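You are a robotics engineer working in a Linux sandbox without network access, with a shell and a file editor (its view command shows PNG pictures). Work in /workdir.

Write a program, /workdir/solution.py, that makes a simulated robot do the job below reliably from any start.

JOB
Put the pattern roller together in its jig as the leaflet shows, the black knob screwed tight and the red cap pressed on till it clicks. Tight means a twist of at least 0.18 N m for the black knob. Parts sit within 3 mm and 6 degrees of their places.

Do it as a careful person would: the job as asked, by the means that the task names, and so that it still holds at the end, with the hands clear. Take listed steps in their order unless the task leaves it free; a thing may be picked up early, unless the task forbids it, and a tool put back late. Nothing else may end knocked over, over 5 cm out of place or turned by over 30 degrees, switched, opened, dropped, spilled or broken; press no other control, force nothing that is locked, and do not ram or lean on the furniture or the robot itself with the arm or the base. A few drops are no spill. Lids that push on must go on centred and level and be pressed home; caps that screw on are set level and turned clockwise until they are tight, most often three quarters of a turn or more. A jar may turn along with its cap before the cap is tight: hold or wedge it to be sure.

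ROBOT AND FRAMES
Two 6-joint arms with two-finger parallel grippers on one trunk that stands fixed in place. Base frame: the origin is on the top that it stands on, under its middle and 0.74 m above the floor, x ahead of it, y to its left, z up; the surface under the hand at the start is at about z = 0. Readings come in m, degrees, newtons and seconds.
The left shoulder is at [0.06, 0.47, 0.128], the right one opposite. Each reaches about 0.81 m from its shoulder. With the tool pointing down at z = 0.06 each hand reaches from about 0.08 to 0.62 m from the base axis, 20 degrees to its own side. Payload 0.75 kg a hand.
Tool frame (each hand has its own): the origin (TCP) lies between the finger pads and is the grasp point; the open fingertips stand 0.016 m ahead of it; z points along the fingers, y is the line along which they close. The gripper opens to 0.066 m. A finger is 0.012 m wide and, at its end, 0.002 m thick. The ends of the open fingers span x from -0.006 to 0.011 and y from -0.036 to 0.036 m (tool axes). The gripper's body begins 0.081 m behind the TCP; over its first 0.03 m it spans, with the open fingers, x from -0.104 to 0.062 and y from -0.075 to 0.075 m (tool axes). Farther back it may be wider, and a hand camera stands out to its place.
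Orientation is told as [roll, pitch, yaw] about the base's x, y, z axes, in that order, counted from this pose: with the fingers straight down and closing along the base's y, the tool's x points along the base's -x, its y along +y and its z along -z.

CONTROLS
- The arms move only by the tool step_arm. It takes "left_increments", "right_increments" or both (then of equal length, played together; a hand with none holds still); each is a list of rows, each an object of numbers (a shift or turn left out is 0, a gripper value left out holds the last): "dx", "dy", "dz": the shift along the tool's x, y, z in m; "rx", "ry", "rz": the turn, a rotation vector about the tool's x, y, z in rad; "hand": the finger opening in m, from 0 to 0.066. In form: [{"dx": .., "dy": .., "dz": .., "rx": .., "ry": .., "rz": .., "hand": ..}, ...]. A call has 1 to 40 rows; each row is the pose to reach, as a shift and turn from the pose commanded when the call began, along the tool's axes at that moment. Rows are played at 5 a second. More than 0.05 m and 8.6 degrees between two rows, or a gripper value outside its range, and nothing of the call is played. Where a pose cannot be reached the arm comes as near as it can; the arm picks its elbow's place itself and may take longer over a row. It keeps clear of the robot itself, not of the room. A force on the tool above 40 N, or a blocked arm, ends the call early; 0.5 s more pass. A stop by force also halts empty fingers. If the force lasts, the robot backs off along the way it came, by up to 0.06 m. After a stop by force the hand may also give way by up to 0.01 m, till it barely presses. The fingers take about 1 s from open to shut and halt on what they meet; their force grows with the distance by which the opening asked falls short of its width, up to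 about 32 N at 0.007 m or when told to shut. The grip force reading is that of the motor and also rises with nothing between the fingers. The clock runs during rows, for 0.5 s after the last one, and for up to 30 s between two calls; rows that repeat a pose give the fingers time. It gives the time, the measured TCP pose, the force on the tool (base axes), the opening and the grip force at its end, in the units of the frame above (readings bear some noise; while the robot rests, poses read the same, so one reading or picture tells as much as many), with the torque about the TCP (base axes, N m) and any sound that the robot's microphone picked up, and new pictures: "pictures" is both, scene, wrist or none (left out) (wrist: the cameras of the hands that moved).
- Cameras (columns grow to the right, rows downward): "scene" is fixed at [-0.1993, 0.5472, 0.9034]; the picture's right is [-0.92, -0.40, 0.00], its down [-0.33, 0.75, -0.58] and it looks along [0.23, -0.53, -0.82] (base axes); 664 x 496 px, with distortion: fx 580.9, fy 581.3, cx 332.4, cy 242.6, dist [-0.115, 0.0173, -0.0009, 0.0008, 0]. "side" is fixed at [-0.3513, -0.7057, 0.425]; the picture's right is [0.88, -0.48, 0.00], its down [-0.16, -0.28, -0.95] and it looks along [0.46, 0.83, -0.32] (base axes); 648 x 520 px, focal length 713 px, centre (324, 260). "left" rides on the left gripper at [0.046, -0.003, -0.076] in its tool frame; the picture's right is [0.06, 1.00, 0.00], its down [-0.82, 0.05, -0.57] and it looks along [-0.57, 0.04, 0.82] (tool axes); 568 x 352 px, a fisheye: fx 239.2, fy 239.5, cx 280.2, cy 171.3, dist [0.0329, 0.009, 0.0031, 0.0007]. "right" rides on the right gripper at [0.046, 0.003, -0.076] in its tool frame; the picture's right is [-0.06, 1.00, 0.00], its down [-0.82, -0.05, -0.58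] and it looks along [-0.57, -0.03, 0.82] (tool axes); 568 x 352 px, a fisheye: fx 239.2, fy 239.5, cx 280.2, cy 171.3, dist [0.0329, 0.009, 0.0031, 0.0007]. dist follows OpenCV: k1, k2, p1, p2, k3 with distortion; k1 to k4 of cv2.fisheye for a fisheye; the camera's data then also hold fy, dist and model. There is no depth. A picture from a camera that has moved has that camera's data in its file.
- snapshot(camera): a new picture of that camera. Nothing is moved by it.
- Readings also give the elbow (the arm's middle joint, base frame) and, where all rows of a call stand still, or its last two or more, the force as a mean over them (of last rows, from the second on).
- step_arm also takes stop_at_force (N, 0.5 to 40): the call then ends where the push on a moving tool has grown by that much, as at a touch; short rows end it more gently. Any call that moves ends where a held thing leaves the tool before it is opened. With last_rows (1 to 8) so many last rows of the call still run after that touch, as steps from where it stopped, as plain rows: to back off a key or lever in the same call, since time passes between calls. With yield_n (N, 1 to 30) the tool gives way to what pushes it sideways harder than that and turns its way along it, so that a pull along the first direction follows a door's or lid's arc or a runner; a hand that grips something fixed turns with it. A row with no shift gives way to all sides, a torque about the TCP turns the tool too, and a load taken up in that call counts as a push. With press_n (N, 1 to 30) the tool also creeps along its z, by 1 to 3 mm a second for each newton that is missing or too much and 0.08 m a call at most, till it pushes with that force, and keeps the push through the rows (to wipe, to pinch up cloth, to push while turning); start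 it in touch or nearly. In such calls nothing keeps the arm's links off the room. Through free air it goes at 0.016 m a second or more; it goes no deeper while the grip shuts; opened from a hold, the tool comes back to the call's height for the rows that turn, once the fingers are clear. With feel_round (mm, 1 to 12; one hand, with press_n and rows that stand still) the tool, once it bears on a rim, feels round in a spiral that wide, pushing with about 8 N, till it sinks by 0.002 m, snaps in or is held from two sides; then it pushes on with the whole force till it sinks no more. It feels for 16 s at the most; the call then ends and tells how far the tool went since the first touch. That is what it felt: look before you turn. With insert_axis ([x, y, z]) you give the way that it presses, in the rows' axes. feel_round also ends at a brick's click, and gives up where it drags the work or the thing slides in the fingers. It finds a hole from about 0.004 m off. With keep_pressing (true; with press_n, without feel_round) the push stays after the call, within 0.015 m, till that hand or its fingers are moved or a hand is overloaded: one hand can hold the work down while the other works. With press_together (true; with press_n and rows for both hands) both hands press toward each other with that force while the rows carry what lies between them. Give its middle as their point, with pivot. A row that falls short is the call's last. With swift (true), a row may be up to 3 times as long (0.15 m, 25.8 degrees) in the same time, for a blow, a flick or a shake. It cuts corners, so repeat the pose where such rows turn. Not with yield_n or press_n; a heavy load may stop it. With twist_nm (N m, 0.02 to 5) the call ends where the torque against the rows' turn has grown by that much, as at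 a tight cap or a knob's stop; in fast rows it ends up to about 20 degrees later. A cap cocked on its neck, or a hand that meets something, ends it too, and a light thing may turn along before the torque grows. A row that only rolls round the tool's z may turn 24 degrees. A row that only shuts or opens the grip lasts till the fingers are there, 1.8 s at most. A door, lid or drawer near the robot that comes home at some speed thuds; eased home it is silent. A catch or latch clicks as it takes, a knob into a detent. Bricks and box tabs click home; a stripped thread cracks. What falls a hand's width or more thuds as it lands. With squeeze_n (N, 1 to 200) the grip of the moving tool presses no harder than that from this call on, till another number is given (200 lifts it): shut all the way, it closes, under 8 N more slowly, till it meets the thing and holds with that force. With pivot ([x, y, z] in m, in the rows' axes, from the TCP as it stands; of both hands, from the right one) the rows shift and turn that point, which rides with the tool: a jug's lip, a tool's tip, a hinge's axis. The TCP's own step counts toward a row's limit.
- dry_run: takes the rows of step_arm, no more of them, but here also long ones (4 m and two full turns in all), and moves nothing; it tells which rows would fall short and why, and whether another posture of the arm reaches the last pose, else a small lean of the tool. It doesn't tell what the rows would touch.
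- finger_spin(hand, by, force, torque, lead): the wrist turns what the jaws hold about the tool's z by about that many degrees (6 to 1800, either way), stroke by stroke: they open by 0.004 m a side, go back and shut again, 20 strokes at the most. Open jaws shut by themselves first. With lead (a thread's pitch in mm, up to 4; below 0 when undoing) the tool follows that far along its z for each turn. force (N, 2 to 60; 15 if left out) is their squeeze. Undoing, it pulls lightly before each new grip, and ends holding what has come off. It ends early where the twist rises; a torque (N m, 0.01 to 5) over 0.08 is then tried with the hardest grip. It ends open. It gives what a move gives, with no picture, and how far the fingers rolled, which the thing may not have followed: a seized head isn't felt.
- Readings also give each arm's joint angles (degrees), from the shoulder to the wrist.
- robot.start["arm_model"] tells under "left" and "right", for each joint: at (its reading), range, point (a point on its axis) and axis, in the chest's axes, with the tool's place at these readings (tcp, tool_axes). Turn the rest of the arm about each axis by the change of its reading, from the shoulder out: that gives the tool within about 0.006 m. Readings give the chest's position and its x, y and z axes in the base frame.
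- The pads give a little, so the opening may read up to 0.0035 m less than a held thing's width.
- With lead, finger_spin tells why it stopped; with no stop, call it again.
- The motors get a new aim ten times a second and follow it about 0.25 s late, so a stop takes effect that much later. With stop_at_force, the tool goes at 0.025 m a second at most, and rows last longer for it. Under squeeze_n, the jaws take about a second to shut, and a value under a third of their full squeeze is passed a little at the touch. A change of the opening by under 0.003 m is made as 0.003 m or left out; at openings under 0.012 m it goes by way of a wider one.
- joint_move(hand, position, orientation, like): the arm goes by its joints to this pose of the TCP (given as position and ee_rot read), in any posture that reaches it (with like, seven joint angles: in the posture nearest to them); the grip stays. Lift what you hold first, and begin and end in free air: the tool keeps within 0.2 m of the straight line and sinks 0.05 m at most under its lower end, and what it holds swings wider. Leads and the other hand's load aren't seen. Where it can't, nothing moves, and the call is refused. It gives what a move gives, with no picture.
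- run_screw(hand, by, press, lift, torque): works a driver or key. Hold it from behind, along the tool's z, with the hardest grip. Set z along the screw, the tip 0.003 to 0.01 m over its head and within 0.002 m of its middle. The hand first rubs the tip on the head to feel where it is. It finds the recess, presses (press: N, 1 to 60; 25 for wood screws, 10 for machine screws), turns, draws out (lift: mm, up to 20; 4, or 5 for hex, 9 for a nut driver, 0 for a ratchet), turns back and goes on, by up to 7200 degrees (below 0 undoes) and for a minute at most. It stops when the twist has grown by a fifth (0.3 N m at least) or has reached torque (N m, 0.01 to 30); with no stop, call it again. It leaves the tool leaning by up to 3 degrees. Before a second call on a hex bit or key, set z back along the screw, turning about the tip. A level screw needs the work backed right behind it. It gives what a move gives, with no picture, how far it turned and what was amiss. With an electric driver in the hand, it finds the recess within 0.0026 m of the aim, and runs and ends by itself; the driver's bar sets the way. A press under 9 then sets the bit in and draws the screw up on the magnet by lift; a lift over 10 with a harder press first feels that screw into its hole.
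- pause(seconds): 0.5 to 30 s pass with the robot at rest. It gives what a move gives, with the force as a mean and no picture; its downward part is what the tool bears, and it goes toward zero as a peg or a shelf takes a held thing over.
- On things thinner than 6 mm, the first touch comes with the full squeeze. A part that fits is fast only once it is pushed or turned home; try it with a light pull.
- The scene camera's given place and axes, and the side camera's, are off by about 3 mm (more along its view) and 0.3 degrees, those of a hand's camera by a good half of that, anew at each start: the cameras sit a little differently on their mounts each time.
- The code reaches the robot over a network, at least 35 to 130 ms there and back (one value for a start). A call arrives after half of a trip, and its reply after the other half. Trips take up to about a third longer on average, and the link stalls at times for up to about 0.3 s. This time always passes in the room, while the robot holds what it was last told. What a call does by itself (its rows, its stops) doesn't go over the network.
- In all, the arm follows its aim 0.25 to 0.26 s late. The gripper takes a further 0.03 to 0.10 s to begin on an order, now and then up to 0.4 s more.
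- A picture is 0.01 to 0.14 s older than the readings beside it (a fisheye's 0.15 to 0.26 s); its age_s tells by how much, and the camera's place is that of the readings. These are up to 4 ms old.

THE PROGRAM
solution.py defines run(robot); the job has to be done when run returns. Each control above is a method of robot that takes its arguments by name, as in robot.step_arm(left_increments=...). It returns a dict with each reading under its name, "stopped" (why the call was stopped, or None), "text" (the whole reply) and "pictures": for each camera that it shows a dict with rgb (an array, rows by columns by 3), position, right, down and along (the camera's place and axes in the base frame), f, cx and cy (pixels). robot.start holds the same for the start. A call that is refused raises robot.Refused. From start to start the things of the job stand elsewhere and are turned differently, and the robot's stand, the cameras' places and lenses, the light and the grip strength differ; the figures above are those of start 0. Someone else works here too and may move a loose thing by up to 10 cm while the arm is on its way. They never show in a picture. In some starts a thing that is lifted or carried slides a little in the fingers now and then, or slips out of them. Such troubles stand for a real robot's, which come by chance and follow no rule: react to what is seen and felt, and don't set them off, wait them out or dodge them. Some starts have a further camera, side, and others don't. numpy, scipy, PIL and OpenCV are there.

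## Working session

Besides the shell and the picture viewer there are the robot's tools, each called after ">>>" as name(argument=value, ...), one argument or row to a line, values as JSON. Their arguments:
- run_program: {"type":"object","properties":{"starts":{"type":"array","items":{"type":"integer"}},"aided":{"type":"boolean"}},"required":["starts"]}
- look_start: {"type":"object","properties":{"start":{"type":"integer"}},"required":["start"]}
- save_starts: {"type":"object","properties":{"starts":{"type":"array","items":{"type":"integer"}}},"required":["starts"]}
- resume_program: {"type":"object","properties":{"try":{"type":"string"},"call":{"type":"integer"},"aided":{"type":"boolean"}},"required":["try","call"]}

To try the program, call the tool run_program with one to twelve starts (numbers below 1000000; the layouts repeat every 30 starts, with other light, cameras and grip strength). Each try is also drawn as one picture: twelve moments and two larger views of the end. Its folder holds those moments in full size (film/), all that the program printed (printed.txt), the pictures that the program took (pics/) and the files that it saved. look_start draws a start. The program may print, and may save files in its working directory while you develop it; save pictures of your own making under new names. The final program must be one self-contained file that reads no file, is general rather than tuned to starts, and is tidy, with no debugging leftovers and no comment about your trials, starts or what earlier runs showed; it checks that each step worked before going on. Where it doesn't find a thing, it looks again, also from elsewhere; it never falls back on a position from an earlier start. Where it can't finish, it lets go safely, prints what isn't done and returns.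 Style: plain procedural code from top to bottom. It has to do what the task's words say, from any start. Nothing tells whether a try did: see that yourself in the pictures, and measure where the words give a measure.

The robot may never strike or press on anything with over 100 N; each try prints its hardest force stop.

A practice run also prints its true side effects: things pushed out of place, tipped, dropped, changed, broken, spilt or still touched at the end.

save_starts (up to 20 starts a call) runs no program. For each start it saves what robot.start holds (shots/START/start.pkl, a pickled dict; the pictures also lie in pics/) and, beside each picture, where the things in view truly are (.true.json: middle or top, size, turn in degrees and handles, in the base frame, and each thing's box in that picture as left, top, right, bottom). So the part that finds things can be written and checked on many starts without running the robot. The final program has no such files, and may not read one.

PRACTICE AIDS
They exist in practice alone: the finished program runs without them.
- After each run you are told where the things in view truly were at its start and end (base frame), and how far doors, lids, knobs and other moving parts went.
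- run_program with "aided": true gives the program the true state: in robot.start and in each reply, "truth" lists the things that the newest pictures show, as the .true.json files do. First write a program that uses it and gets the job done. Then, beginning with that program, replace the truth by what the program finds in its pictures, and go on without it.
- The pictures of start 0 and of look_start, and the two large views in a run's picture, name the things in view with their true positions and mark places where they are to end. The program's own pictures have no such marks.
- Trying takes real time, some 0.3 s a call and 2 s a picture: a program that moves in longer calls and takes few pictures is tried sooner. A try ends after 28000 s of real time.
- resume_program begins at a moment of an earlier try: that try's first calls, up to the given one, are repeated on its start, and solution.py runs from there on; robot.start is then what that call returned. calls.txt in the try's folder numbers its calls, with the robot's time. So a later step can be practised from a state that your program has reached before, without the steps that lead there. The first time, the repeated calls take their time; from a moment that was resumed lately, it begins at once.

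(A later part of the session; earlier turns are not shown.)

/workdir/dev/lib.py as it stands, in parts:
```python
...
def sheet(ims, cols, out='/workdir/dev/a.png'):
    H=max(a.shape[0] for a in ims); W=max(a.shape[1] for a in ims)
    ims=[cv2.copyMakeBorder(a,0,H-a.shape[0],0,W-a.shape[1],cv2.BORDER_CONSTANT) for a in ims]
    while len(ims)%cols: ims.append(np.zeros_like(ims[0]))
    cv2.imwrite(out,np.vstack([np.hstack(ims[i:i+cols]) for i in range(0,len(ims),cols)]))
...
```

```bash
cd /workdir; cat src/25_things.py src/30_vision.py
```

```text
def pin_shape(y, top):
    pin = lathed([(3, FRAME_TOP), (3, top - 1), (2, top)], y, creases=(), spacing=3.5 * MM)
    pin.edges = pin.edges[pin.edges[:, 2] > (FRAME_TOP + 1) * MM]
    return pin


def jig_shape():
    frame = solid([oblong(18, 75, 30), oblong(18, 75, FRAME_TOP)], contrast=(0.15, 0.45, 0.88, 0.5), spacing=3.5 * MM)
    frame.edges = frame.edges[frame.edges[:, 2] > 30.5 * MM]
    block = solid([oblong(55, 95, 0), oblong(55, 95, 30)], creases=(), contrast=(1.0, 0, -1.2, 0), spacing=6 * MM)
    return joined(frame, block, *(pin_shape(*pin) for pin in (AXLE, INK_PIN, POST)))


def fingers_shape(gap):
    tips = []
    for side in (-1, 1):
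        loops = [oblong(16.0, 7.7, -24) + (0.65 * MM, side * (gap / 2 + 11.5 * MM), 0),
                 oblong(4.95, 0.85, 16.2) + (3.75 * MM, side * (gap / 2 + 0.8 * MM), 0)]
        tips.append(solid(loops, creases=(), contrast=(-0.58, -0.58, -0.58, 0), spacing=1.5 * MM))
        tips[-1].edges = tips[-1].edges[tips[-1].edges[:, 2] > -20 * MM]
    return joined(*tips)


def kind(shape, face, width, height, colour, leeway, period=0.0):
    """A sort of thing: its shape with the origin under its middle, the outlines of its top, and that top's colour."""
    return SimpleNamespace(shape=shape, face=face, width=width * MM, height=height * MM,
                           colour=np.array(colour), leeway=np.array(leeway), period=period * DEG)


def ring_kind(colour):
    face = [circle(25, 14), oblong(10.4, 10.4, 14)]
    body = lathed([(25.3, 0), (25, 14)])
    body.edges = body.edges[body.edges[:, 2] > 13.5 * MM]
    return kind(joined(body, hole(face[1], BRIGHTER)), face, 51, 14, colour, (0.3, 0.22, 0.8), 90)


def round_kind(profile, bore, colour, leeway, *more):
    radius, height = profile[-1]
    face = [circle(radius, height)] + [circle(bore, height)] * (bore > 0)
    shape = joined(lathed(profile, spacing=2 * MM), *(hole(loop, BRIGHTER) for loop in face[1:]), *more)
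    return kind(shape, face, 2 * max(radius for radius, _ in profile), height, colour, leeway)


def all_kinds():
    core = [oblong(7.8, 7.8, 56), circle(3.2, 56)]
    plate = [oblong(18, 75, 6)] + [circle(3.75, 6, y) for y, _ in (AXLE, INK_PIN, POST)]
    kinds = {
        'jig': kind(jig_shape(), [oblong(55, 95, 30), oblong(18, 75, 30)], 110, 30, (0.38, -0.25, 0), (0.15, 0.13, 0.6), 360),
        'blue ring': ring_kind((-0.45, 0.6, -0.5)),
        'orange ring': ring_kind((0.52, -0.58, 0)),
        'teal ring': ring_kind((-1.1, 0, -0.3)),
        'red ring': ring_kind((0.95, 0, -0.2)),
        'collar': round_kind([(11.9, 0), (11.9, 7.3), (11.3, 8)], 4.3, (0.2, -0.7, 0), (0.13, 0.27, 1.0)),
        'core': kind(joined(solid([oblong(9, 9, 0), oblong(9, 9, 54), core[0]]), hole(core[1], BRIGHTER)),
                     core, 18, 56, (0.02, -0.04, 0.4), (0.1, 0.1, 0.4), 90),
        'grip': round_kind([(14, 0), (14, 68), (11, 72)], 3.75, (0.24, -0.34, 0.05), (0.1, 0.13, 0.5)),
        'ink roller': round_kind([(8, 64), (8, 71)], 3.5, (0.02, -0.04, 0.4), (0.1, 0.1, 0.4), lathed([(13, 7), (13, 64)])),
        'side plate': kind(joined(solid([oblong(18, 75, 0), plate[0]]), *(hole(loop, BRIGHTER) for loop in plate[1:])),
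                           plate, 36, 6, (0, 0, 0.3), (0.12, 0.12, 1.0), 360),
        'red cap': round_kind([(9, 0), (9, 14)], 0, (0.8, -0.12, -0.2), (0.3, 0.18, 0.8)),
        'knob': round_kind([(15.5, 0), (15.5, 17), (14.6, 18)], 3.8, (0, 0, -0.6), (0.15, 0.15, 0.9)),
    }
    kinds['ink roller'].width = 26 * MM
    return kinds


KINDS = all_kinds()


# ---------------------------------------------------------------- fitting shapes to pictures

def project(lens, points):
    """Pixels of points that are given in the frame of a fisheye camera."""
    radius = np.hypot(points[..., 0], points[..., 1]) + 1e-12
    angle = np.arctan2(radius, points[..., 2])
    scale = angle * np.polyval([*lens['dist'][::-1], 1], angle ** 2) / radius
    return points[..., :2] * scale[..., None] * (lens['f'], lens['fy']) + (lens['cx'], lens['cy'])


def sample(image, pixels, border=cv2.BORDER_REPLICATE):
    pixels = np.float32(pixels)
    return cv2.remap(image, pixels[..., 0], pixels[..., 1], cv2.INTER_LINEAR, borderMode=border)


def edge_profiles(view, shape, placed, reach, screens):
    """Edge strength across every visible piece of a shape, and how each piece moves with the shape's pose."""
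    points, along, outward, contrast = visible_edges(shape, inv(placed)[:3, 3])
    seen = carry(placed, points)
    pixels = project(view.lens, seen)
    keep = sample(view.clear, pixels[None], cv2.BORDER_CONSTANT)[0] > 0.99 if len(pixels) else np.zeros(0, bool)
    for other, where in screens:
        keep &= ~hidden(other, carry(inv(where), seen), inv(where)[:3, 3], 0.8 * MM)
    if keep.sum() < 8:
        return None
    points, along, outward, contrast, pixels = points[keep], along[keep], outward[keep], contrast[keep], pixels[keep]
    slopes = np.stack([project(view.lens, carry(placed, points + 1e-5 * axis)) - pixels for axis in np.eye(3)], 2) / 1e-5
    tangent = np.einsum('nij,nj->ni', slopes, along)
    tangent /= norm(tangent, axis=1, keepdims=True) + 1e-9
    normal = tangent[:, ::-1] * (1, -1)
    normal *= np.sign(np.einsum('ni,nij,nj->n', normal, slopes, outward))[:, None]
    gradient = np.einsum('ni,nij->nj', normal, slopes)
    pixels, contrast = pixels - contrast[:, 3:] * normal, contrast[:, :3]
    offsets = np.arange(-reach - 1, reach + 1.1, 0.5)
    line = pixels[:, None] + offsets[:, None] * normal[:, None]
    colours = np.mean([sample(view.image, line + aside * tangent[:, None]) for aside in (-1.2, 0, 1.2)], 0)
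    change = colours[:, :-2] - colours[:, 2:]
    strength = np.where(contrast.any(1)[:, None], np.einsum('nmc,nc->nm', change, contrast), norm(change, axis=2))
    padded = np.pad(colours.mean(2), ((0, 0), (1, 1)), 'edge')
    peak = (strength[:, 1:-1] >= strength[:, :-2]) & (strength[:, 1:-1] > strength[:, 2:])
    bend = strength[:, :-2] - 2 * strength[:, 1:-1] + strength[:, 2:]
    place = offsets[2:-2] + 0.25 * (strength[:, :-2] - strength[:, 2:]) / np.minimum(bend, -1e-6) * peak
    relative = (strength[:, 1:-1] - 2.5) / (padded[:, 3:-3] + 40)
    weight = peak * np.sqrt(np.clip(relative / 0.25, 0, 1)) * sample(view.clear, line[:, 2:-2], cv2.BORDER_CONSTANT)
    return SimpleNamespace(place=place, weight=weight, jacobian=np.c_[gradient, np.cross(points, gradient)],
                           points=points, pixels=pixels, normal=normal)


def fit(view, shape, guess, covariance, screens=()):
    """The pose of a shape in the camera's frame: a search within the covariance, then least squares.

    Gives the pose, the information that the picture holds on it, and the share of its edges that were found."""
    random = np.random.default_rng(0)
    root, stiffness, placed = np.linalg.cholesky(covariance), inv(covariance), guess
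    lost = SimpleNamespace(pose=guess, information=np.zeros((6, 6)), share=0.0, count=0)
    edges = edge_profiles(view, shape, placed, 2, screens)
    if edges is None:
        return lost
    doubt = np.sqrt(np.mean(np.sum((edges.jacobian @ root) ** 2, 1)))
    while doubt > 0.6:
        reach = int(min(3 * doubt + 3, 40))
        edges = edge_profiles(view, shape, placed, reach, screens)
        if edges is None:
            return lost
        grid = np.arange(-reach, reach + 0.1, 0.5)
        blur = max(0.7, doubt / 3.5)
        score = (edges.weight[:, :, None] * np.exp(-0.5 * ((grid[:, None] - grid) / blur) ** 2)).max(1)
        steps = np.r_[np.zeros((1, 6)), random.normal(size=(2500, 6)) @ root.T]
        index = np.clip(np.rint(2 * (steps @ edges.jacobian.T + reach)).astype(int), 0, len(grid) - 1)
        strayed = steps + step_of(inv(guess) @ placed)
        merit = 40 * score[np.arange(len(score)), index].mean(1) - 0.5 * np.sum(strayed @ stiffness * strayed, 1)
        placed = placed @ motion(steps[merit.argmax()])
        known = edges.jacobian.T @ edges.jacobian / len(score)
        root = np.linalg.cholesky(inv(inv(root @ root.T) + known / (0.35 * doubt) ** 2))
        doubt = np.sqrt(np.mean(np.sum((edges.jacobian @ root) ** 2, 1)))
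    for width in (1.5, 1.1, 0.8, 0.6, 0.6):
        edges = edge_profiles(view, shape, placed, 4, screens)
        if edges is None:
            return lost
        rows = np.arange(len(edges.place))
        best = (edges.weight * np.exp(-0.5 * (edges.place / (1.5 * width)) ** 2)).argmax(1)
        miss, found = edges.place[rows, best], edges.weight[rows, best]
        weight = found / (1 + (miss / width) ** 2) ** 2
        weight = weight / (EDGE_NOISE ** 2 * max(1, weight.sum() / EDGE_COUNT))
        information = edges.jacobian.T * weight @ edges.jacobian
        pull = edges.jacobian.T @ (weight * miss) - stiffness @ step_of(inv(guess) @ placed)
        placed = placed @ motion(np.linalg.solve(information + stiffness, pull))
    good = (np.abs(miss) < 1.0) & (found > 0.25)
    return SimpleNamespace(pose=placed, information=information, share=good.mean(), count=int(good.sum()),
                           edges=edges, miss=miss, found=found)


def clear_part(lens, mount, gap):
    """1 where a hand's picture shows the room, 0 on the fingers and outside the lens's circle."""
    wedge = [(9, 0, 16), (-1, 0, 16), (9, 2, 16), (-1, 2, 16), (-27, 7, -58), (22, 7, -58), (21, 27, -46), (-22, 27, -46)]
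    root = [(-27, 7, -58), (25, 8, -44), (26, 22, -46), (25, 27, -55), (20, 30, -72), (-27, 30, -72), (20, 8, -72)]
    clear = np.zeros(lens['rgb'].shape[:2], np.float32)
    cv2.circle(clear, (int(lens['cx']), int(lens['cy'])), 276, 1.0, -1)
    clear[[0, 1, -2, -1]] = 0
    fingers = np.zeros(clear.shape, np.uint8)
    shares = np.linspace(0, 1, 6)[:, None, None, None]
    for side in (-1, 1):
        for corners in (wedge, root):
            corners = (np.array(corners) * MM + (0, gap / 2, 0)) * (1, side, 1)
            points = (shares * corners[:, None] + (1 - shares) * corners).reshape(-1, 3)
            pixels = np.rint(project(lens, carry(inv(mount), points))).astype(np.int32)
            cv2.fillConvexPoly(fingers, cv2.convexHull(pixels), 1)
    return clear * (1 - cv2.dilate(fingers, np.ones((7, 7))))


def view_of(lens, mount, gap):
    """A picture, and its tones: log red over green, log blue over green and log brightness, with grey at zero."""
    image = cv2.GaussianBlur(np.float32(lens['rgb']), (0, 0), 0.6)
    clear = clear_part(lens, mount, gap)
    logs = np.log(cv2.GaussianBlur(image, (0, 0), 0.8) + 10)
    tones = np.dstack([logs[..., 0] - logs[..., 1], logs[..., 2] - logs[..., 1], logs.mean(2)])
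    shown = tones[(clear > 0) & (tones[..., 2] > 4)]
    grey = shown[norm(shown[:, :2], axis=1) < 0.17]
    tones -= np.median(grey, 0) if len(grey) > 500 else np.float32((0, 0, 4.8))
    return SimpleNamespace(lens=lens, image=image, clear=clear, tones=tones)


def likeness(tones, sort):
    return np.exp(-0.5 * np.sum(((tones - sort.colour) / sort.leeway) ** 2, -1)).astype(np.float32)


def directions(image):
    """The edges of a picture as doubled angles, so that both of their senses count alike."""
    slope_x, slope_y = (np.atleast_3d(cv2.Sobel(image, cv2.CV_32F, *order)) / 8 for order in ((1, 0), (0, 1)))
    return (slope_x ** 2 - slope_y ** 2).sum(2), (2 * slope_x * slope_y).sum(2), (slope_x ** 2 + slope_y ** 2).sum(2)


def candidates(view, camera, sort, middle, reach, count):
    """The likeliest poses of a thing that stands near a point, from the picture redrawn as seen from straight above."""
    size = np.abs(sort.face[0][:, :2]).max()
    cell = max(0.8 * MM, size / 45)
    margin = int(norm(sort.face[0][:, :2], axis=1).max() / cell) + 8
    line = np.arange(-int(reach / cell) - margin, int(reach / cell) + margin + 1) * cell
    ground = np.dstack([*np.meshgrid(line, line), np.full((len(line),) * 2, sort.height)]) + middle
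    pixels = project(view.lens, carry(inv(camera), ground))
    tones, clear = sample(view.tones, pixels), sample(view.clear, pixels, cv2.BORDER_CONSTANT)
    alike = likeness(tones, sort) * clear
    cosine, sine, power = directions(tones)
    cosine, sine = (part * clear / (power + 0.03 ** 2) for part in (cosine, sine))
    yaws = np.arange(0, sort.period or 1e-3, max(5 * DEG, 3.5 * MM / size))
    scores = []
    for yaw in yaws:
        face = np.zeros((2 * margin + 1,) * 2, np.uint8)
        loops = [np.rint(16 * (carry(shift(yaw=yaw), loop)[:, :2] / cell + margin)).astype(np.int32) for loop in sort.face]
        cv2.fillPoly(face, loops, 1, shift=4)
        around = np.float32(cv2.dilate(face, np.ones((11, 11))) - face)
        face = np.float32(face)
        rim_cosine, rim_sine, rim = directions(cv2.GaussianBlur(face, (0, 0), 0.7))
        outline = cv2.filter2D(cosine, -1, rim_cosine / rim.sum()) + cv2.filter2D(sine, -1, rim_sine / rim.sum())
        scores.append(outline + cv2.filter2D(alike, -1, face / face.sum() - 0.6 * around / around.sum()))
    scores = np.array(scores)[:, margin:-margin, margin:-margin]
    best, line, poses = scores.max(0), line[margin:-margin], []
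    for _ in range(count):
        row, column = np.unravel_index(best.argmax(), best.shape)
        if best[row, column] < 0.25:
            break
        poses.append(shift(middle[0] + line[column], middle[1] + line[row], middle[2], yaws[scores[:, row, column].argmax()]))
        cv2.circle(best, (int(column), int(row)), int(sort.width / 2 / cell), 0, -1)
    return poses


def top_tones(view, sort, placed):
    """Tones of points spread over the top of a thing, where the picture shows them."""
    outer = np.concatenate([sort.face[0] * (share, share, 1) for share in (0.7, 0.8, 0.9)])
    pixels = project(view.lens, carry(placed, outer))[None]
    return sample(view.tones, pixels)[sample(view.clear, pixels, cv2.BORDER_CONSTANT) > 0.99]
```

```bash
cd /workdir; cat src/40_belief.py src/50_motion.py
```

```text
# ---------------------------------------------------------------- where hand and jig truly are
# Each arm keeps a Kalman filter of 24 numbers: the offsets of its joint readings, of its camera on the
# mount and of the jig, and the error of the present reading.

def first_doubt():
    return block_diag(np.eye(6) * (3 * DEG) ** 2, spread(1.5, 1.5, 1.5, 0.25, 0.25, 0.25),
                      spread(20, 20, 1, 0.1, 0.1, 6), np.zeros((6, 6)))


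def make_arm(start, side):
    model = start['arm_model'][side]
    chest = pose(start['chest position'], np.transpose(start['chest axes']))
    axes = np.array(model['axis'])[JOINTS] @ chest[:3, :3].T
    tool = chest @ pose(model['tcp'], Rotation.from_matrix(np.transpose(model['tool_axes'])).as_matrix())
    lens = start['pictures'][side]
    camera = pose(lens['position'], Rotation.from_matrix(np.transpose([lens['right'], lens['down'], lens['along']])).as_matrix())
    arm = SimpleNamespace(side=side, zero=np.radians(model['at'])[JOINTS], axes=axes / norm(axes, axis=1, keepdims=True),
                          points=carry(chest, np.array(model['point'])[JOINTS]), tool_at_zero=tool,
                          mount=inv(tool) @ camera, jig=None, state=np.zeros(24), doubt=first_doubt())
    arm.joints = arm.zero
    return arm


def take_reading(arm, reply):
    read = pose(reply[arm.side + '_position'], tool_axes(*reply[arm.side + '_ee_rot']))
    joints = inverse(arm, read, np.radians(reply[arm.side + '_joint angles'])[JOINTS])
    travel = norm(joints - arm.joints)
    if travel > 1e-5:
        arm.doubt[:6, :6] += np.eye(6) * travel * (0.1 * DEG) ** 2
        arm.state[18:], arm.doubt[18:], arm.doubt[:, 18:] = 0, 0, 0
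        arm.doubt[18:, 18:] = spread(0.15, 0.15, 0.2, 0.07, 0.07, 0.07)
    arm.joints, arm.gap = joints, reply[arm.side + '_finger_gap']


def tool_pose(arm, state=None):
    state = arm.state if state is None else state
    return forward(arm, arm.joints + state[:6])[0] @ motion(state[18:])


def mount_pose(arm, state=None):
    return arm.mount @ motion((arm.state if state is None else state)[6:12])


def camera_pose(arm, state=None):
    return tool_pose(arm, state) @ mount_pose(arm, state)


def jig_pose(arm, state=None):
    return arm.jig @ motion((arm.state if state is None else state)[12:18])


def slopes_of(predict, state):
    back = inv(predict(state))
    return np.transpose([step_of(back @ predict(state + 1e-4 * unit)) for unit in np.eye(len(state))]) / 1e-4


def expected_doubt(arm, predict, own):
    slopes = slopes_of(predict, arm.state)
    return slopes @ arm.doubt @ slopes.T + own


def learn(arm, predict, own, result):
    """Takes a fit into the filter. predict gives the fitted pose from a state, own is the thing's own doubt."""
    state = arm.state
    for _ in range(3):
        slopes = slopes_of(predict, state)
        before = slopes @ arm.doubt @ slopes.T + own
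        gain = arm.doubt @ slopes.T @ inv(before)
        state = arm.state + gain @ (step_of(inv(predict(state)) @ result.pose) + slopes @ (state - arm.state))
    after = inv(inv(before) + result.information)
    arm.state, arm.doubt = state, arm.doubt - gain @ (before - after) @ gain.T


def learn_mount(arm, view):
    def predict(state):
        return inv(mount_pose(arm, state))
    own = spread(0.1, 0.1, 0.1, 0.05, 0.05, 0.05)
    whole = SimpleNamespace(lens=view.lens, image=view.image, clear=np.ones_like(view.clear))
    result = fit(whole, fingers_shape(arm.gap), predict(arm.state), expected_doubt(arm, predict, own))
    if result.share > 0.7:
        learn(arm, predict, own, result)
    return result.share > 0.7


def track_jig(arm, view, screens=()):
    def predict(state):
        return inv(camera_pose(arm, state)) @ jig_pose(arm, state)
    own = spread(0.05, 0.05, 0.1, 0.03, 0.03, 0.03)
    result = fit(view, KINDS['jig'].shape, predict(arm.state), expected_doubt(arm, predict, own), screens)
    good = result.share > 0.6 and result.count > 40
    if good:
        learn(arm, predict, own, result)
    return result


def discover_jig(arm, view, middle, reach):
    """Looks for the jig without knowing where it is, either way round."""
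    sort, camera, best = KINDS['jig'], camera_pose(arm), None
    for found in candidates(view, camera, sort, middle, reach, 2):
        for guess in (found, found @ shift(yaw=np.pi)):
            result = fit(view, sort.shape, inv(camera) @ guess, spread(4, 4, 8, 4, 4, 3))
            result = fit(view, sort.shape, result.pose, spread(2, 2, 4, 3, 3, 1))
            if result.share > 0.7 and result.count > (best.count if best else 120):
                best = result
    if best:
        arm.jig = upright(camera @ best.pose)
        arm.jig[2, 3] = 0
        learn(arm, lambda state: inv(camera_pose(arm, state)) @ jig_pose(arm, state), spread(0.5, 0.5, 0.5, 0.3, 0.3, 0.3), best)
    return best


def locate(arm, view, sort, middle, reach, count=3):
    """Things of a sort that stand near a point, the surest first, each with its pose and its fit."""
    camera, things = camera_pose(arm), []
    own = spread(1.5, 1.5, 0.3, 0.3, 0.3, 3 if sort.period else 0.01)
    for guess in candidates(view, camera, sort, np.array(middle), reach, count):
        def predict(state, guess=guess):
            return inv(camera_pose(arm, state)) @ guess
        result = fit(view, sort.shape, predict(arm.state), expected_doubt(arm, predict, own))
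        tones = top_tones(view, sort, result.pose)
        colour = float(likeness(np.median(tones, 0), sort)) if len(tones) else 0.0
        things.append(SimpleNamespace(pose=camera @ result.pose, fit=result, predict=predict, own=own, colour=colour,
                                      merit=result.share * colour ** 0.25))
    return sorted(things, key=lambda thing: -thing.merit)


# ---------------------------------------------------------------- moving
# Friction leaves each joint short of its command. Each arm keeps the command that it last gave and, for
# either way of each joint, the lead that the command needs; it learns these leads as it goes.

ROW_KEYS = ('dx', 'dy', 'dz', 'rx', 'ry', 'rz')


def call(arm, control, **options):
    reply = getattr(arm.robot, control)(**options)
    if arm.side + '_position' in reply:
        take_reading(arm, reply)
    return reply


def rows_for(arm, commands):
    back = inv(forward(arm, arm.command)[0])
    return [dict(zip(ROW_KEYS, map(float, step_of(back @ forward(arm, joints)[0])))) for joints in commands]


def play(arm, commands, hand=None, picture=False, **options):
    """Sends joint commands as rows and keeps track of the command. Gives the last reply."""
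    for first in range(0, len(commands), 40):
        batch = commands[first:first + 40]
        rows = rows_for(arm, batch)
        if hand is not None:
            rows = [dict(row, hand=float(hand)) for row in rows]
        wanted = 'wrist' if picture and first + 40 >= len(commands) else 'none'
        reply = call(arm, 'step_arm', pictures=wanted, **{arm.side + '_increments': rows}, **options)
        arm.command = batch[-1]
        if reply['stopped']:
            arm.command = arm.joints + arm.leads.mean(0)
            break
    return reply


def anchor(arm):
    """Gives the arm a known command at the place where it is. Only in free air."""
    joints = arm.joints + arm.leads.mean(0)
    where = forward(arm, joints)[0]
    angles = Rotation.from_matrix(where[:3, :3] @ np.diag([-1.0, 1.0, -1.0])).as_euler('xyz', degrees=True)
    like = np.insert(np.degrees(joints), 2, 0)
    call(arm, 'joint_move', hand=arm.side, position=where[:3, 3].tolist(), orientation=angles.tolist(), like=like.tolist())
    arm.command = joints


def joint_path(arm, targets, stride):
    """Joint readings along straight lines through true tool poses, easing in and out of each."""
    here, joints, path = forward(arm, arm.joints + arm.state[:6])[0], arm.joints + arm.state[:6], []
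    for target in targets:
        way, swing = target[:3, 3] - here[:3, 3], step_of(inv(here) @ target)[3:]
        length = max(norm(way) / stride, norm(swing) / (5.5 * DEG))
        count = int(np.ceil(length * 1.3)) + (length > 0.4)
        for share in np.arange(1, max(count, 1) + 1) / max(count, 1):
            share -= 0.3 * np.sin(2 * np.pi * share) / (2 * np.pi)
            joints = inverse(arm, pose(here[:3, 3] + share * way, here[:3, :3] @ turn(share * swing)), joints)
            path.append(joints - arm.state[:6])
        here = target
    return path


def move(arm, *targets, stride=0.03, free=True, rest=1, **options):
    """Moves the tool through true poses. free tells that nothing is touched, so the leads can be learnt."""
    start, reached, command, way, commands = arm.joints, arm.joints, arm.command, np.zeros(6), []
    for goal in joint_path(arm, targets, stride):
        going = np.abs(goal - reached) > 0.04 * DEG
        way = np.where(going, np.sign(goal - reached), way)
        reached = np.where(going, goal, reached)
        command = np.where(going, goal + np.where(way > 0, arm.leads[1], arm.leads[0]), command)
        commands.append(command)
    reply = play(arm, commands + [command] * (rest + bool(options.get('picture'))), **options)
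    if free and not reply['stopped']:
        far = min(1.0, norm(arm.joints - start) / (15 * DEG))
        for joint in np.flatnonzero(way):
            side = int(way[joint] > 0)
            change = np.clip(reached[joint] - arm.joints[joint], -0.8 * DEG, 0.8 * DEG) * (0.35 + 0.65 * far)
            arm.leads[side, joint] += change
            width = way[joint] * (arm.leads[side, joint] - arm.leads[1 - side, joint] - 0.5 * far * change)
            arm.leads[1 - side, joint] = arm.leads[side, joint] - way[joint] * np.clip(width, 0.05 * DEG, 2.5 * DEG)
    return reply


def miss_of(arm, target, point=(0, 0, 0)):
    """How far a point of the tool is from where it would be at the target, and by what angle the tool is off."""
    here = tool_pose(arm)
    return carry(here, point) - carry(target, point), norm(step_of(inv(target) @ here)[3:])


def settle(arm, target, point=(0, 0, 0), tolerance=0.6 * MM, tries=4):
    for _ in range(tries):
        offset, angle = miss_of(arm, target, point)
        if norm(offset * (1, 1, 0.5)) < tolerance and angle < 0.7 * DEG:
            return True
        move(arm, target)
    return False


def in_reach(arm, targets):
    """Whether the arm can take these true poses, one after the other."""
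    joints, commands = arm.joints + arm.state[:6], []
    for target in targets:
        joints = inverse(arm, target, joints)
        if norm(step_of(inv(target) @ forward(arm, joints)[0])) > 1e-4:
            return False
        commands.append(joints - arm.state[:6] + arm.leads.mean(0))
    try:
        reply = arm.robot.dry_run(**{arm.side + '_increments': rows_for(arm, commands)})
    except arm.robot.Refused:
        return False
    return 'short' not in reply['text']


def set_fingers(arm, gap, rows=2, **options):
    return play(arm, [arm.command] * rows, hand=gap, **options)


def look(arm, reply=None):
    """The hand camera's view: from a reply that holds one, else from a new picture."""
    if reply is None or arm.side not in reply.get('pictures', {}):
        reply = call(arm, 'snapshot', camera=arm.side)
    return view_of(reply['pictures'][arm.side], mount_pose(arm), arm.gap)


def hand_at(arm, position, pitch=0.0, swing=0.0):
    """A tool pose with the fingers down and the camera toward the arm's own side, leant and swung in degrees."""
    return pose(position, tool_axes(0, pitch, swing - 90 * arm.sign))


def ready_arm(robot, side):
    arm = make_arm(robot.start, side)
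    arm.robot, arm.sign = robot, 1 if side == 'left' else -1
    arm.leads = (np.outer((-0.5, 0.5), (0.45, 0.8, 0.7, 0.15, 0.2, 0.3)) + (0, -0.4, -0.4, 0, 0, 0)) * DEG
    take_reading(arm, robot.start)
    learn_mount(arm, look(arm, robot.start))
    anchor(arm)
    return arm
```

```bash
cd /workdir; cat dev/t3.py dev/hook.py dev/build.sh dev/tr.sh dev/lib.py
```

```text
def save(name, view, fits):
    S = 2; im = cv2.resize(np.ascontiguousarray(view.lens['rgb'][:, :, ::-1]), None, fx=S, fy=S, interpolation=cv2.INTER_CUBIC)
    for f in fits:
        if not f.count: continue
        for q, m, w in zip(f.edges.pixels, f.miss, f.found):
            cv2.circle(im, (int(((q[0] + .5) * S - .5) * 16), int(((q[1] + .5) * S - .5) * 16)), 10, (0, 255, 0) if abs(m) < 1 and w > .25 else (0, 0, 255), -1, cv2.LINE_AA, 4)
    cv2.imwrite('v%03d_%s.png' % (NCALL[0], name.replace(' ', '')), im[:600, 270:-270])

def calibrate(arm):
    s = arm.sign
    r = move(arm, hand_at(arm, (0.14, 0.03 + s * 0.08, 0.23), 5), picture=True)
    f = discover_jig(arm, look(arm, r), np.array([0.15, 0, 0]), 0.2); note('jig', f.share)
    c = jig_pose(arm)[:3, 3]
    for d, pitch, swing in (((0.02, s * 0.05, 0.19), 15, 30), ((0, s * 0.05, 0.2), -12, -30), ((0, s * 0.04, 0.165), 0, 0)):
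        r = move(arm, hand_at(arm, c + d, pitch, swing), picture=True); f = track_jig(arm, look(arm, r)); note('track', f.share, f.count, arm.state[:6] / DEG, step_of(jig_pose(arm)) * U)

PLACED = []
def screens_of(arm):
    back = inv(camera_pose(arm))
    return [(sort.shape, back @ jig_pose(arm) @ where) for sort, where in PLACED]

def see_load(arm, view):
    load = arm.load
    f = fit(view, load.sort.shape, inv(mount_pose(arm)) @ load.pose, load.doubt)
    new = mount_pose(arm) @ f.pose
    note('load', '%.2f/%d' % (f.share, f.count), 'step', step_of(inv(load.pose) @ new) * U, 'at', carry(new, (0, 0, 0)) * 1000, 'gap', arm.gap)
    if f.share > .5: load.pose = new; load.doubt = inv(inv(load.doubt) + f.information) + spread(.15, .15, .1, .1, .1, .1 if load.sort.period else .001)
    return f

def pick(arm, name, near, z, depth, pitch, swing=None, index=0):
    sort = KINDS[name]
    r = move(arm, hand_at(arm, (near[0], near[1], 0.17), 10), picture=True, hand=.066); v = look(arm, r)
    found = locate(arm, v, sort, (*near, z), 0.13)
    if name == 'collar': found = sorted([t for t in found if t.merit > .5], key=lambda t: -t.pose[0, 3])
    thing = found[0]; note('found', name, thing.pose[:3, 3] * 1000, yaw_of(thing.pose) / DEG, thing.merit)
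    gap = min(.066, sort.width + 12 * MM)
    def grasp(thing):
        sw = wrap(yaw_of(thing.pose), np.pi / 2) / DEG if sort.period else swing
        T = hand_at(arm, (0, 0, 0), pitch, sw); T[:3, 3] = (*thing.pose[:2, 3], z + depth) - T[:3, :3] @ (3.75 * MM, 0, 16 * MM)
        return T
    for up in (sort.height - depth + .04, sort.height - depth + .008):
        r = move(arm, shift(z=up) @ grasp(thing), hand=gap, picture=True); v = look(arm, r)
        thing = locate(arm, v, sort, (*thing.pose[:2, 3], z), 0.015, 1)[0]; save('hover' + name, v, [thing.fit])
        learn(arm, thing.predict, thing.own, thing.fit); thing.pose = camera_pose(arm) @ thing.fit.pose
        note('near', thing.pose[:3, 3] * 1000, yaw_of(thing.pose) / DEG, thing.merit)
    T = grasp(thing); settle(arm, shift(z=up) @ T, tolerance=1.5 * MM); move(arm, T, stride=.01); settle(arm, T, tolerance=1 * MM)
    stand = upright(thing.pose); stand[2, 3] = z
    before = tool_pose(arm)
    r = set_fingers(arm, 0, 6); note('shut', arm.gap, r[arm.side + '_finger_force'], 'moved', step_of(inv(before) @ tool_pose(arm)) * U)
    stand = upright(thing.pose); stand[2, 3] = z
    if not sort.period: stand = shift(*stand[:3, 3], yaw_of(T) - arm.sign * np.pi / 2)
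    held = inv(tool_pose(arm)) @ stand; held[1, 3] = 0
    arm.load = SimpleNamespace(sort=sort, pose=held, doubt=spread(.7, .7, .4, .7, .7, 1.5 if sort.period else .01))
    r = move(arm, shift(z=.03) @ tool_pose(arm), stride=.012, picture=True); v = look(arm, r); save('lift' + name, v, [see_load(arm, v)])

def thread(arm, pin, seat, top=None):
    load = arm.load; top = (top or pin[1]) * MM; y = pin[0] * MM
    def target(z, off=(0, 0)):
        J = jig_pose(arm) @ shift(off[0], y + off[1], z)
        options = [J @ shift(yaw=k * np.pi / 2) @ inv(load.pose) for k in range(4)]
        return max(options, key=lambda T: arm.sign * T[1, 0])
    here = tool_pose(arm); lift = .147 - (here @ load.pose)[2, 3]
    r = move(arm, shift(z=max(lift, 0)) @ here, target(.147), picture=True)
    for z in (top + .01, None):
        v = look(arm, r); f = see_load(arm, v); g = track_jig(arm, v, screens_of(arm) + [(load.sort.shape, f.pose)]); note('jig', g.share, g.count); save('over', v, [f, g])
        if z: r = move(arm, target(z), stride=.01, picture=True)
    move(arm, target(top + 2 * MM), stride=.005); settle(arm, target(top + 2 * MM), load.pose[:3, 3])
    def where(): return step_of(inv(jig_pose(arm) @ shift(0, y, 0)) @ tool_pose(arm) @ load.pose) * U
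    z = top + 2 * MM
    while z > seat * MM - 1.9 * MM:
        z = max(z - (5 if z > top - 7 * MM else 15) * MM, seat * MM - 2 * MM)
        r = move(arm, target(z), stride=.006, free=False); w = where(); note('  down', '%.1f' % (z * 1000), w)
        if w[2] - z * 1000 > 3.5 and w[2] > seat + 2:
            note('BLOCKED')
            r = call(arm, 'step_arm', **{arm.side + '_increments': [{}] * 10}, press_n=6, feel_round=4, insert_axis=(-tool_pose(arm)[2, :3]).tolist(), pictures='wrist')
            arm.command = arm.joints + arm.leads.mean(0); note('felt', where(), r['text'].split('\n')[-3:]); z = where()[2] * MM
            if z > top - 2 * MM: raise RuntimeError('blocked')
    v = look(arm); f = see_load(arm, v); g = track_jig(arm, v, screens_of(arm) + [(load.sort.shape, f.pose)]); save('seat', v, [f, g]); note('seated', where())
    set_fingers(arm, min(.066, load.sort.width + 10 * MM), 4)
    PLACED.append((load.sort, shift(0, y, seat * MM))); arm.load = None
    here = tool_pose(arm); r = move(arm, shift(z=.165 - here[2, 3]) @ here, picture=True, stride=.02)

def run(robot):
    robot = Spy(robot)
    try:
        left, right = ready_arm(robot, 'left'), ready_arm(robot, 'right')
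        move(right, hand_at(right, (0.17, -0.24, 0.24)))
        move(left, hand_at(left, (0.17, 0.26, 0.24)))
        calibrate(left); move(left, hand_at(left, (0.14, 0.27, 0.2)))
        calibrate(right); move(right, hand_at(right, (0.14, -0.2, 0.2)))
        pick(left, 'collar', (.1, .28), BOARD, 2.5 * MM, 10, 15); thread(left, AXLE, 31); move(left, hand_at(left, (0.14, 0.27, 0.2)))
        pick(right, 'core', (.11, -.17), BOARD, 36 * MM, -18); thread(right, AXLE, 39); move(right, hand_at(right, (0.14, -0.2, 0.2)))
        for i, name in enumerate(('blue ring', 'orange ring')):
            pick(left, name, (.1, .26), BOARD, 4 * MM, 0); thread(left, AXLE, 39 + 14 * i, 95)
    finally:
        dump()
# ---- development logging (not part of the final file)
import pickle, copy, time
LOG = []
U = np.array([1000, 1000, 1000, 57.3, 57.3, 57.3])
np.set_printoptions(suppress=True, linewidth=220, precision=2)
TRACE = open('trace.txt', 'w')
NCALL = [0]
def note(*a):
    print(NCALL[0], *a, file=TRACE, flush=True)
class Spy:
    def __init__(s, robot): s._r = robot; s.start = robot.start; s.Refused = robot.Refused; LOG.append(('start', None, robot.start))
    def __getattr__(s, name):
        def f(**kw):
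            r = getattr(s._r, name)(**kw); NCALL[0] += 1
            LOG.append((name, kw, dict(r)))
            t = r['text']; extra = [l for l in t.split('\n') if not l.startswith(('time_s', 'left', 'right', 'chest', 'truth'))]
            if r.get('stopped') or (extra and name not in ('dry_run',) and not r.get('pictures')) or 'sound' in t: note('   TEXT', name, r.get('stopped'), extra)
            return r
        return f
def dump():
    pickle.dump(LOG, open('log.pkl', 'wb'))
_move = move
def move(arm, *targets, **kw):
    r = _move(arm, *targets, **kw); o, a = miss_of(arm, targets[-1])
    note('move', arm.side, targets[-1][:3, 3] * 1000, 'miss', o * 1000, '%.2f' % (a / DEG), 'F', r[arm.side + '_contact_force'], 'lo', arm.leads[0] / DEG, 'hi', arm.leads[1] / DEG)
    return r
#!/bin/sh
# build.sh testfile -> solution.py
cd /workdir; cat src/[0-8]*.py dev/hook.py "$1" > solution.py; python -c "import ast;ast.parse(open('solution.py').read())"
#!/bin/sh
# tr.sh run [from] [to]
sed 's/ lo \[.*//; s/  */ /g; s/\[ /[/g' /workdir/runs/$1/trace.txt | awk -v a=${2:-0} -v b=${3:-99999} '$1>=a && $1<=b' | cut -c1-200
import glob, pickle, sys, json
for f in sorted(glob.glob('/workdir/src/[0-7]*.py')): exec(compile(open(f).read(), f, 'exec'))
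def camT(p): return pose(p['position'], Rotation.from_matrix(np.stack([p['right'],p['down'],p['along']],1)).as_matrix())
def toolT(r,h): return pose(r[h+'_position'], tool_axes(*r[h+'_ee_rot']))
def draw(rgb, fits, S=2):
    im=cv2.resize(np.ascontiguousarray(rgb[:,:,::-1]),None,fx=S,fy=S,interpolation=cv2.INTER_CUBIC)
    for f in fits:
        if not f.count: continue
        for q,m,w in zip(f.edges.pixels,f.miss,f.found):
            cv2.circle(im,(int(((q[0]+.5)*S-.5)*16),int(((q[1]+.5)*S-.5)*16)),12,(0,255,0) if abs(m)<1 and w>.25 else (0,0,255),-1,cv2.LINE_AA,4)
    return im
def sheet(ims, cols, out='/workdir/dev/a.png'):
    H=max(a.shape[0] for a in ims); W=max(a.shape[1] for a in ims)
    ims=[cv2.copyMakeBorder(a,0,H-a.shape[0],0,W-a.shape[1],cv2.BORDER_CONSTANT) for a in ims]
    while len(ims)%cols: ims.append(np.zeros_like(ims[0]))
    cv2.imwrite(out,np.vstack([np.hstack(ims[i:i+cols]) for i in range(0,len(ims),cols)]))
np.set_printoptions(suppress=True, linewidth=200, precision=2)
def mkview(r,h,mount=None):
    p=r['pictures'][h]
    if mount is None: mount=inv(toolT(r,h))@camT(p)
    return SimpleNamespace(lens=p,image=cv2.GaussianBlur(np.float32(p['rgb']),(0,0),0.6),clear=clear_part(p,mount,r[h+'_finger_gap']))
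def mkarm(start,h):
    m=start['arm_model'][h]; c=np.array(start['chest position']); I=[0,1,3,4,5,6]
    ax=np.array(m['axis'])[I]; ax/=norm(ax,axis=1,keepdims=True)
    return SimpleNamespace(zero=np.radians(m['at'])[I],points=np.array(m['point'])[I]+c,axes=ax,tool_at_zero=pose(np.array(m['tcp'])+c,Rotation.from_matrix(np.array(m['tool_axes']).T).as_matrix()))
def rq(r,h): return np.radians(r[h+'_joint angles'])[[0,1,3,4,5,6]]
U=np.array([1000,1000,1000,57.3,57.3,57.3])
NAMES={'blue wave ring':'blue ring','orange diamond ring':'orange ring','teal bubble ring':'teal ring','red zigzag ring':'red ring','brass collar':'collar','square core':'core','ink roller':'ink roller','wooden grip':'grip','side plate':'side plate','black knob':'knob','red axle cap':'red cap'}
def truths(r):
    t=r.get('truth',[]); return [(NAMES[x['name']],x) for x in (t['things'] if isinstance(t,dict) else t) if x['name'] in NAMES]
def plot(series, W=620, H=420, title=''):
    im=np.full((H,W,3),255,np.uint8); allx=np.concatenate([s[0] for s in series]); ally=np.concatenate([s[1] for s in series])
    x0,x1,y0,y1=allx.min(),allx.max()+1e-9,ally.min(),ally.max()+1e-9
    f=lambda x,y:(int(45+(x-x0)/(x1-x0)*(W-55)),int(H-25-(y-y0)/(y1-y0)*(H-45)))
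    for y in np.linspace(y0,y1,6): cv2.line(im,f(x0,y),f(x1,y),(230,230,230)); cv2.putText(im,'%.2f'%y,(0,f(x0,y)[1]),0,.4,(0,0,0))
    for x in np.linspace(x0,x1,5): cv2.putText(im,'%.2f'%x,(f(x,y0)[0]-25,H-5),0,.4,(0,0,0))
    for (x,y),c in zip(series,[(0,0,220),(0,150,0),(220,0,0),(0,160,220),(200,0,200),(0,0,0),(128,128,128)]):
        P=np.array([f(a,b) for a,b in zip(x,y)]); cv2.polylines(im,[P],False,c,1,cv2.LINE_AA)
        for p in P: cv2.circle(im,tuple(map(int,p)),2,c,-1)
    cv2.putText(im,title,(60,15),0,.5,(0,0,0)); return im
```

View /workdir/start0/pics/000_scene.png

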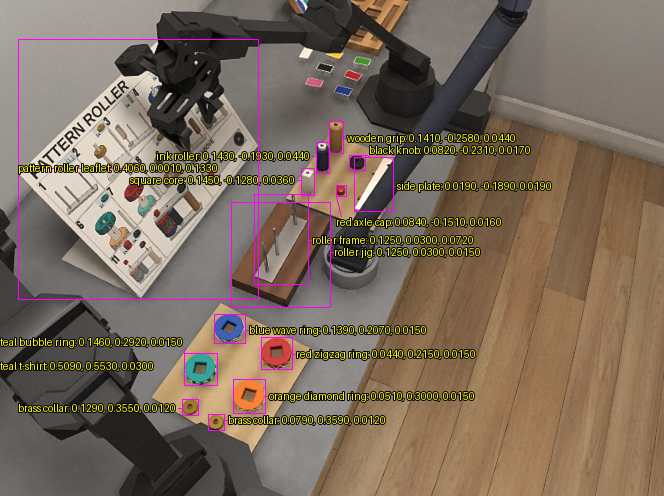

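```bash
cd /workdir; ls runs runs/011_start0 | head -120; cat runs/011_start0/printed.txt | head -60; dev/tr.sh 011_start0 60 | head -120
```

```text
runs:
002_start1
004_start0
005_start0
006_start0
007_start1
008_start36
008_start37
008_start49
008_start53
008_start54
008_start57
008_start68
008_start70
009_start0
010_start0
011_start0

runs/011_start0:
calls.txt
film
film.png
log.pkl
pics
printed.txt
solution.py
trace.txt
v016_hovercollar.png
v017_hovercollar.png
v020_liftcollar.png
v021_over.png
v022_over.png
v036_seat.png
v041_hovercore.png
v042_hovercore.png
v047_liftcore.png
v048_over.png
v049_over.png
v063_seat.png
v068_hoverbluering.png
v069_hoverbluering.png
v073_liftbluering.png
v074_over.png
v075_over.png
v081_seat.png
v085_hoverorangering.png
v086_hoverorangering.png
v090_liftorangering.png
v091_over.png
v092_over.png
v098_seat.png
60 move right [120.19 81.19 102.4 ] miss [0.02 0.52 3.71] 0.31 F [0.2, -0.1, 1.7]
60 down 51.0 [0.04 0.77 54.73 0.28 -0.02 0.14]
60 BLOCKED
61 felt [-3.01 -4.32 38.97 1.77 -0.35 0.71] ['the right tool went since the first touch: [-0.0027, -0.0064, -0.0001]', 'chest position: [0.0, -0.0002, 0.128]', 'chest axes: [[1.0, 0.0, 0.0], [0.0, 1.0
62 move right [120.19 81.18 88.4 ] miss [-2.68 -3.24 2.18] 0.80 F [-0.8, -10.1, 14.4]
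62 down 37.0 [-2.85 -3.22 39.17 -0.05 0.06 0.79]
63 load 0.65/48 step [-0.05 0.05 0.07 -0.18 -0.07 0.04] at [13.53 -0. 49.49] gap 0.0168
63 seated [-0.72 -1.47 39.25 -0.06 0.16 0.39]
65 move right [120.29 76.83 165. ] miss [-1.36 -5.77 -19.66] 2.78 F [0.6, 0.7, -2.6]
66 move right [140. -200. 200.] miss [-1.13 -0.6 4.2 ] 0.67 F [0.3, 4.8, 1.2]
67 move left [100. 260. 170.] miss [-0.42 0.49 0.54] 0.42 F [1.2, -0.6, 1.9]
67 found blue ring [137.46 210.24 6.74] 89.60184109914638 0.9441308296407007
68 move left [137.44 206.49 78. ] miss [0.95 -0.57 -0.88] 0.15 F [-0.7, 0.4, 2.8]
68 near [137.62 209.38 7.94] 77.61246811558424 0.8624435883066247
69 move left [136.82 205.72 46. ] miss [-0.32 -0.64 1.18] 0.49 F [1.4, -0.1, 2.9]
69 near [137.74 209.37 8.02] 76.59115640248983 0.7383808673540628
70 move left [136.87 205.73 46. ] miss [0.36 0.98 -0.61] 0.26 F [-1.0, -2.0, 1.2]
71 move left [136.87 205.73 28. ] miss [0.49 0.44 0.64] 0.37 F [1.4, 0.5, 1.8]
72 shut 0.0499 32.0 moved [-0.05 -0.2 0.3 -0. -0.01 -0.2 ]
73 move left [137.16 206.17 58.34] miss [-0.59 -0.47 -0.23] 0.42 F [0.7, 0.7, -3.0]
73 load 0.66/50 step [0.07 0.08 0.21 -0.13 0.73 -0.28] at [3.39 -0.08 20.12] gap 0.0499
74 move left [123.83 85.82 167.73] miss [0.48 0.49 -1.78] 0.31 F [-0.8, 4.9, -1.7]
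74 load 0.67/51 step [-0.07 -0.01 -0.1 0.04 -0.01 -0.18] at [3.32 -0.08 20.22] gap 0.0499
74 jig 0.875 140
75 move left [122.55 84.7 125.5 ] miss [0.06 1.09 -0.16] 0.20 F [1.2, -0.7, 1.8]
75 load 0.68/52 step [-0.03 0.02 -0.08 0.04 0.05 -0.08] at [3.29 -0.1 20.3 ] gap 0.0499
75 jig 0.8695652173913043 180
76 move left [122.48 84.6 117.61] miss [0.26 -0.33 0.52] 0.18 F [0.8, 0.5, 0.3]
77 move left [122.48 84.6 112.61] miss [-0.18 -0.76 0.54] 0.11 F [0.2, 1.4, 3.2]
77 down 92.0 [-0.21 -0.77 92.53 0.05 0.08 89.93]
78 move left [122.49 84.61 107.61] miss [-0.19 -1.06 5.33] 0.16 F [0.2, 0.7, 13.1]
78 down 87.0 [-0.22 -1.1 92.32 -0.03 0.16 89.93]
78 BLOCKED
79 TEXT step_arm stopped in row 10 (left hand): it sank and bears again, or is held from two sides; the commanded pose is now the measured one ['the left tool went since the first touch: [-0.0017, 0.0
79 felt [-1.22 -2.27 39.55 -5.16 2.38 89.79] ['chest position: [0.0, -0.0002, 0.128]', 'chest axes: [[1.0, 0.0, 0.0], [0.0, 1.0, 0.0], [0.0, 0.0, 1.0]]', 'stopped in row 10 (left hand): it sank and be
80 move left [122.51 84.64 57.61] miss [-0.88 -0.44 1.65] 0.69 F [-2.2, 4.4, 2.7]
80 down 37.0 [-0.8 -0.62 38.62 -0.54 0.3 89.6 ]
81 load 0.43/33 step [-0.08 -0.02 -0.09 0.08 0.09 0.01] at [3.2 -0.07 20.39] gap 0.0499
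81 seated [-0.38 0.69 38.8 -0.53 0.33 89.5 ]
83 move left [123.53 86.42 165. ] miss [1.18 0.46 -3.51] 0.37 F [-0.1, -0.8, -3.0]
84 move left [100. 260. 170.] miss [-1.14 0.19 2.45] 0.67 F [1.5, -5.1, 0.6]
84 found orange ring [51.08 308.35 8.04] 5.570643655092484 0.9438488434450543
85 move left [51.45 304.62 78. ] miss [0.12 0.6 2.28] 0.86 F [0.8, -4.0, 0.6]
85 near [51.63 305.33 7.88] 8.073641066111495 0.8094417809660134
86 move left [52.15 301.62 46. ] miss [-0.18 -0.55 0.53] 0.48 F [1.0, 0.1, 2.7]
86 near [51.67 304.9 7.9 ] 10.962509160107553 0.5955484435027816
87 move left [52.38 301.21 46. ] miss [-0.65 -1.01 0.29] 0.30 F [-0.5, 2.1, -1.1]
88 move left [52.38 301.21 28. ] miss [0.88 0.41 0.05] 0.39 F [-2.2, 0.0, 2.3]
89 shut 0.0499 31.8 moved [0.08 0.43 0.67 -0.19 0.11 0.1 ]
90 move left [53.66 301.8 57.38] miss [0.6 -0.94 -0.17] 0.43 F [0.8, -0.9, -3.9]
90 load 0.69/53 step [-0. 0.19 0.2 0.12 0.45 0.81] at [3.53 -0. 19.19] gap 0.0499
91 move left [121.98 84.62 166.71] miss [3.56 1.19 -3.8 ] 0.70 F [-2.0, 6.1, -1.7]
91 load 0.65/50 step [0.01 0.05 0.05 0.08 -0.12 -0.18] at [3.58 0.01 19.14] gap 0.0499
91 jig 0.8707482993197279 128
92 move left [122.13 84.55 124.81] miss [1.15 -0.59 -2.29] 0.27 F [0.8, -0.5, 2.0]
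92 load 0.68/52 step [-0.02 0.03 0.04 0.06 -0.03 -0.07] at [3.61 -0.01 19.1 ] gap 0.0499
92 jig 0.916256157635468 186
93 move left [122.26 84.44 116.91] miss [0.5 0.28 0.17] 0.28 F [-0.1, -0.7, 2.2]
94 move left [122.26 84.44 111.91] miss [-0.42 -0.64 1.3 ] 0.17 F [0.3, 0.8, 3.8]
94 down 92.0 [-0.43 -0.69 93.29 -0.16 0.02 0.02]
95 move left [122.26 84.44 106.91] miss [-0.05 -0.94 5.59] 0.36 F [-0.1, 0.9, 12.1]
95 down 87.0 [-0.06 -1.06 92.57 -0.36 0.01 0.01]
95 BLOCKED
96 TEXT step_arm stopped in row 10 (left hand): it sank and bears again, or is held from two sides; the commanded pose is now the measured one ['the left tool went since the first touch: [0.0001, -0.0
96 felt [-0.14 -2.37 52.17 -3.07 0.09 -0.32] ['chest position: [0.0, -0.0002, 0.128]', 'chest axes: [[1.0, 0.0, 0.0], [0.0, 1.0, 0.0], [0.0, 0.0, 1.0]]', 'stopped in row 10 (left hand): it sank and be
97 move left [122.27 84.43 70.91] miss [0.68 -0.4 1.94] 0.50 F [-0.5, 4.2, 0.8]
97 down 51.0 [0.73 -0.56 52.91 -0.48 -0.17 0.02]
98 load 0.45/35 step [-0.09 0.07 -0.08 -0.03 0.02 -0.25] at [3.68 -0.1 19.18] gap 0.0499
98 seated [0.49 -0.02 53.21 -0.41 -0.18 -0.02]
100 move left [122.93 84.74 165. ] miss [0.27 0.47 -5.31] 0.79 F [0.6, -0.1, -3.0]
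```

```bash
cd /workdir; cat dev/crop.py dev/mont.py; cat > dev/k1.py <<'E'
exec(open('dev/lib.py').read())
L=pickle.load(open('runs/011_start0/log.pkl','rb'))
ims=[]
for i in (68,69,73,75,86,90,92,49):
    r=L[i][2]; h='left' if 'left' in r['pictures'] else 'right'
    rgb=r['pictures'][h]['rgb']
    ims.append(cv2.resize(np.ascontiguousarray(rgb[90:270,190:370,::-1]),None,fx=2.6,fy=2.6,interpolation=cv2.INTER_CUBIC))
sheet(ims,4)
E
python dev/k1.py
```

```text
import sys, cv2, numpy as np, os
# crop.py out cols size  file:x:y:half ...
out=sys.argv[1]; cols=int(sys.argv[2]); S=int(sys.argv[3]); ims=[]
for s in sys.argv[4:]:
    f,x,y,h=s.split(':'); x,y,h=int(x),int(y),int(h)
    a=cv2.copyMakeBorder(cv2.imread(f),200,200,200,200,cv2.BORDER_CONSTANT)[y-h+200:y+h+200,x-h+200:x+h+200]
    a=cv2.resize(a,(S,S),interpolation=cv2.INTER_CUBIC)
    cv2.putText(a,os.path.basename(f)[:-4],(4,16),cv2.FONT_HERSHEY_SIMPLEX,0.5,(0,255,255),1)
    ims.append(a)
while len(ims)%cols: ims.append(np.zeros_like(ims[0]))
cv2.imwrite(out,np.vstack([np.hstack(ims[i:i+cols]) for i in range(0,len(ims),cols)]))
import sys, cv2, numpy as np, os
# mont.py out cols scale files...
out=sys.argv[1]; cols=int(sys.argv[2]); sc=float(sys.argv[3]); ims=[]
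for f in sys.argv[4:]:
    a=cv2.imread(f)
    a=cv2.resize(a,None,fx=sc,fy=sc,interpolation=cv2.INTER_CUBIC)
    cv2.putText(a,os.path.basename(f)[:-4],(4,16),cv2.FONT_HERSHEY_SIMPLEX,0.55,(0,255,255),1)
    ims.append(a)
H=max(a.shape[0] for a in ims); W=max(a.shape[1] for a in ims)
ims=[cv2.copyMakeBorder(a,0,H-a.shape[0],0,W-a.shape[1],cv2.BORDER_CONSTANT) for a in ims]
while len(ims)%cols: ims.append(np.zeros_like(ims[0]))
cv2.imwrite(out,np.vstack([np.hstack(ims[i:i+cols]) for i in range(0,len(ims),cols)]))
```

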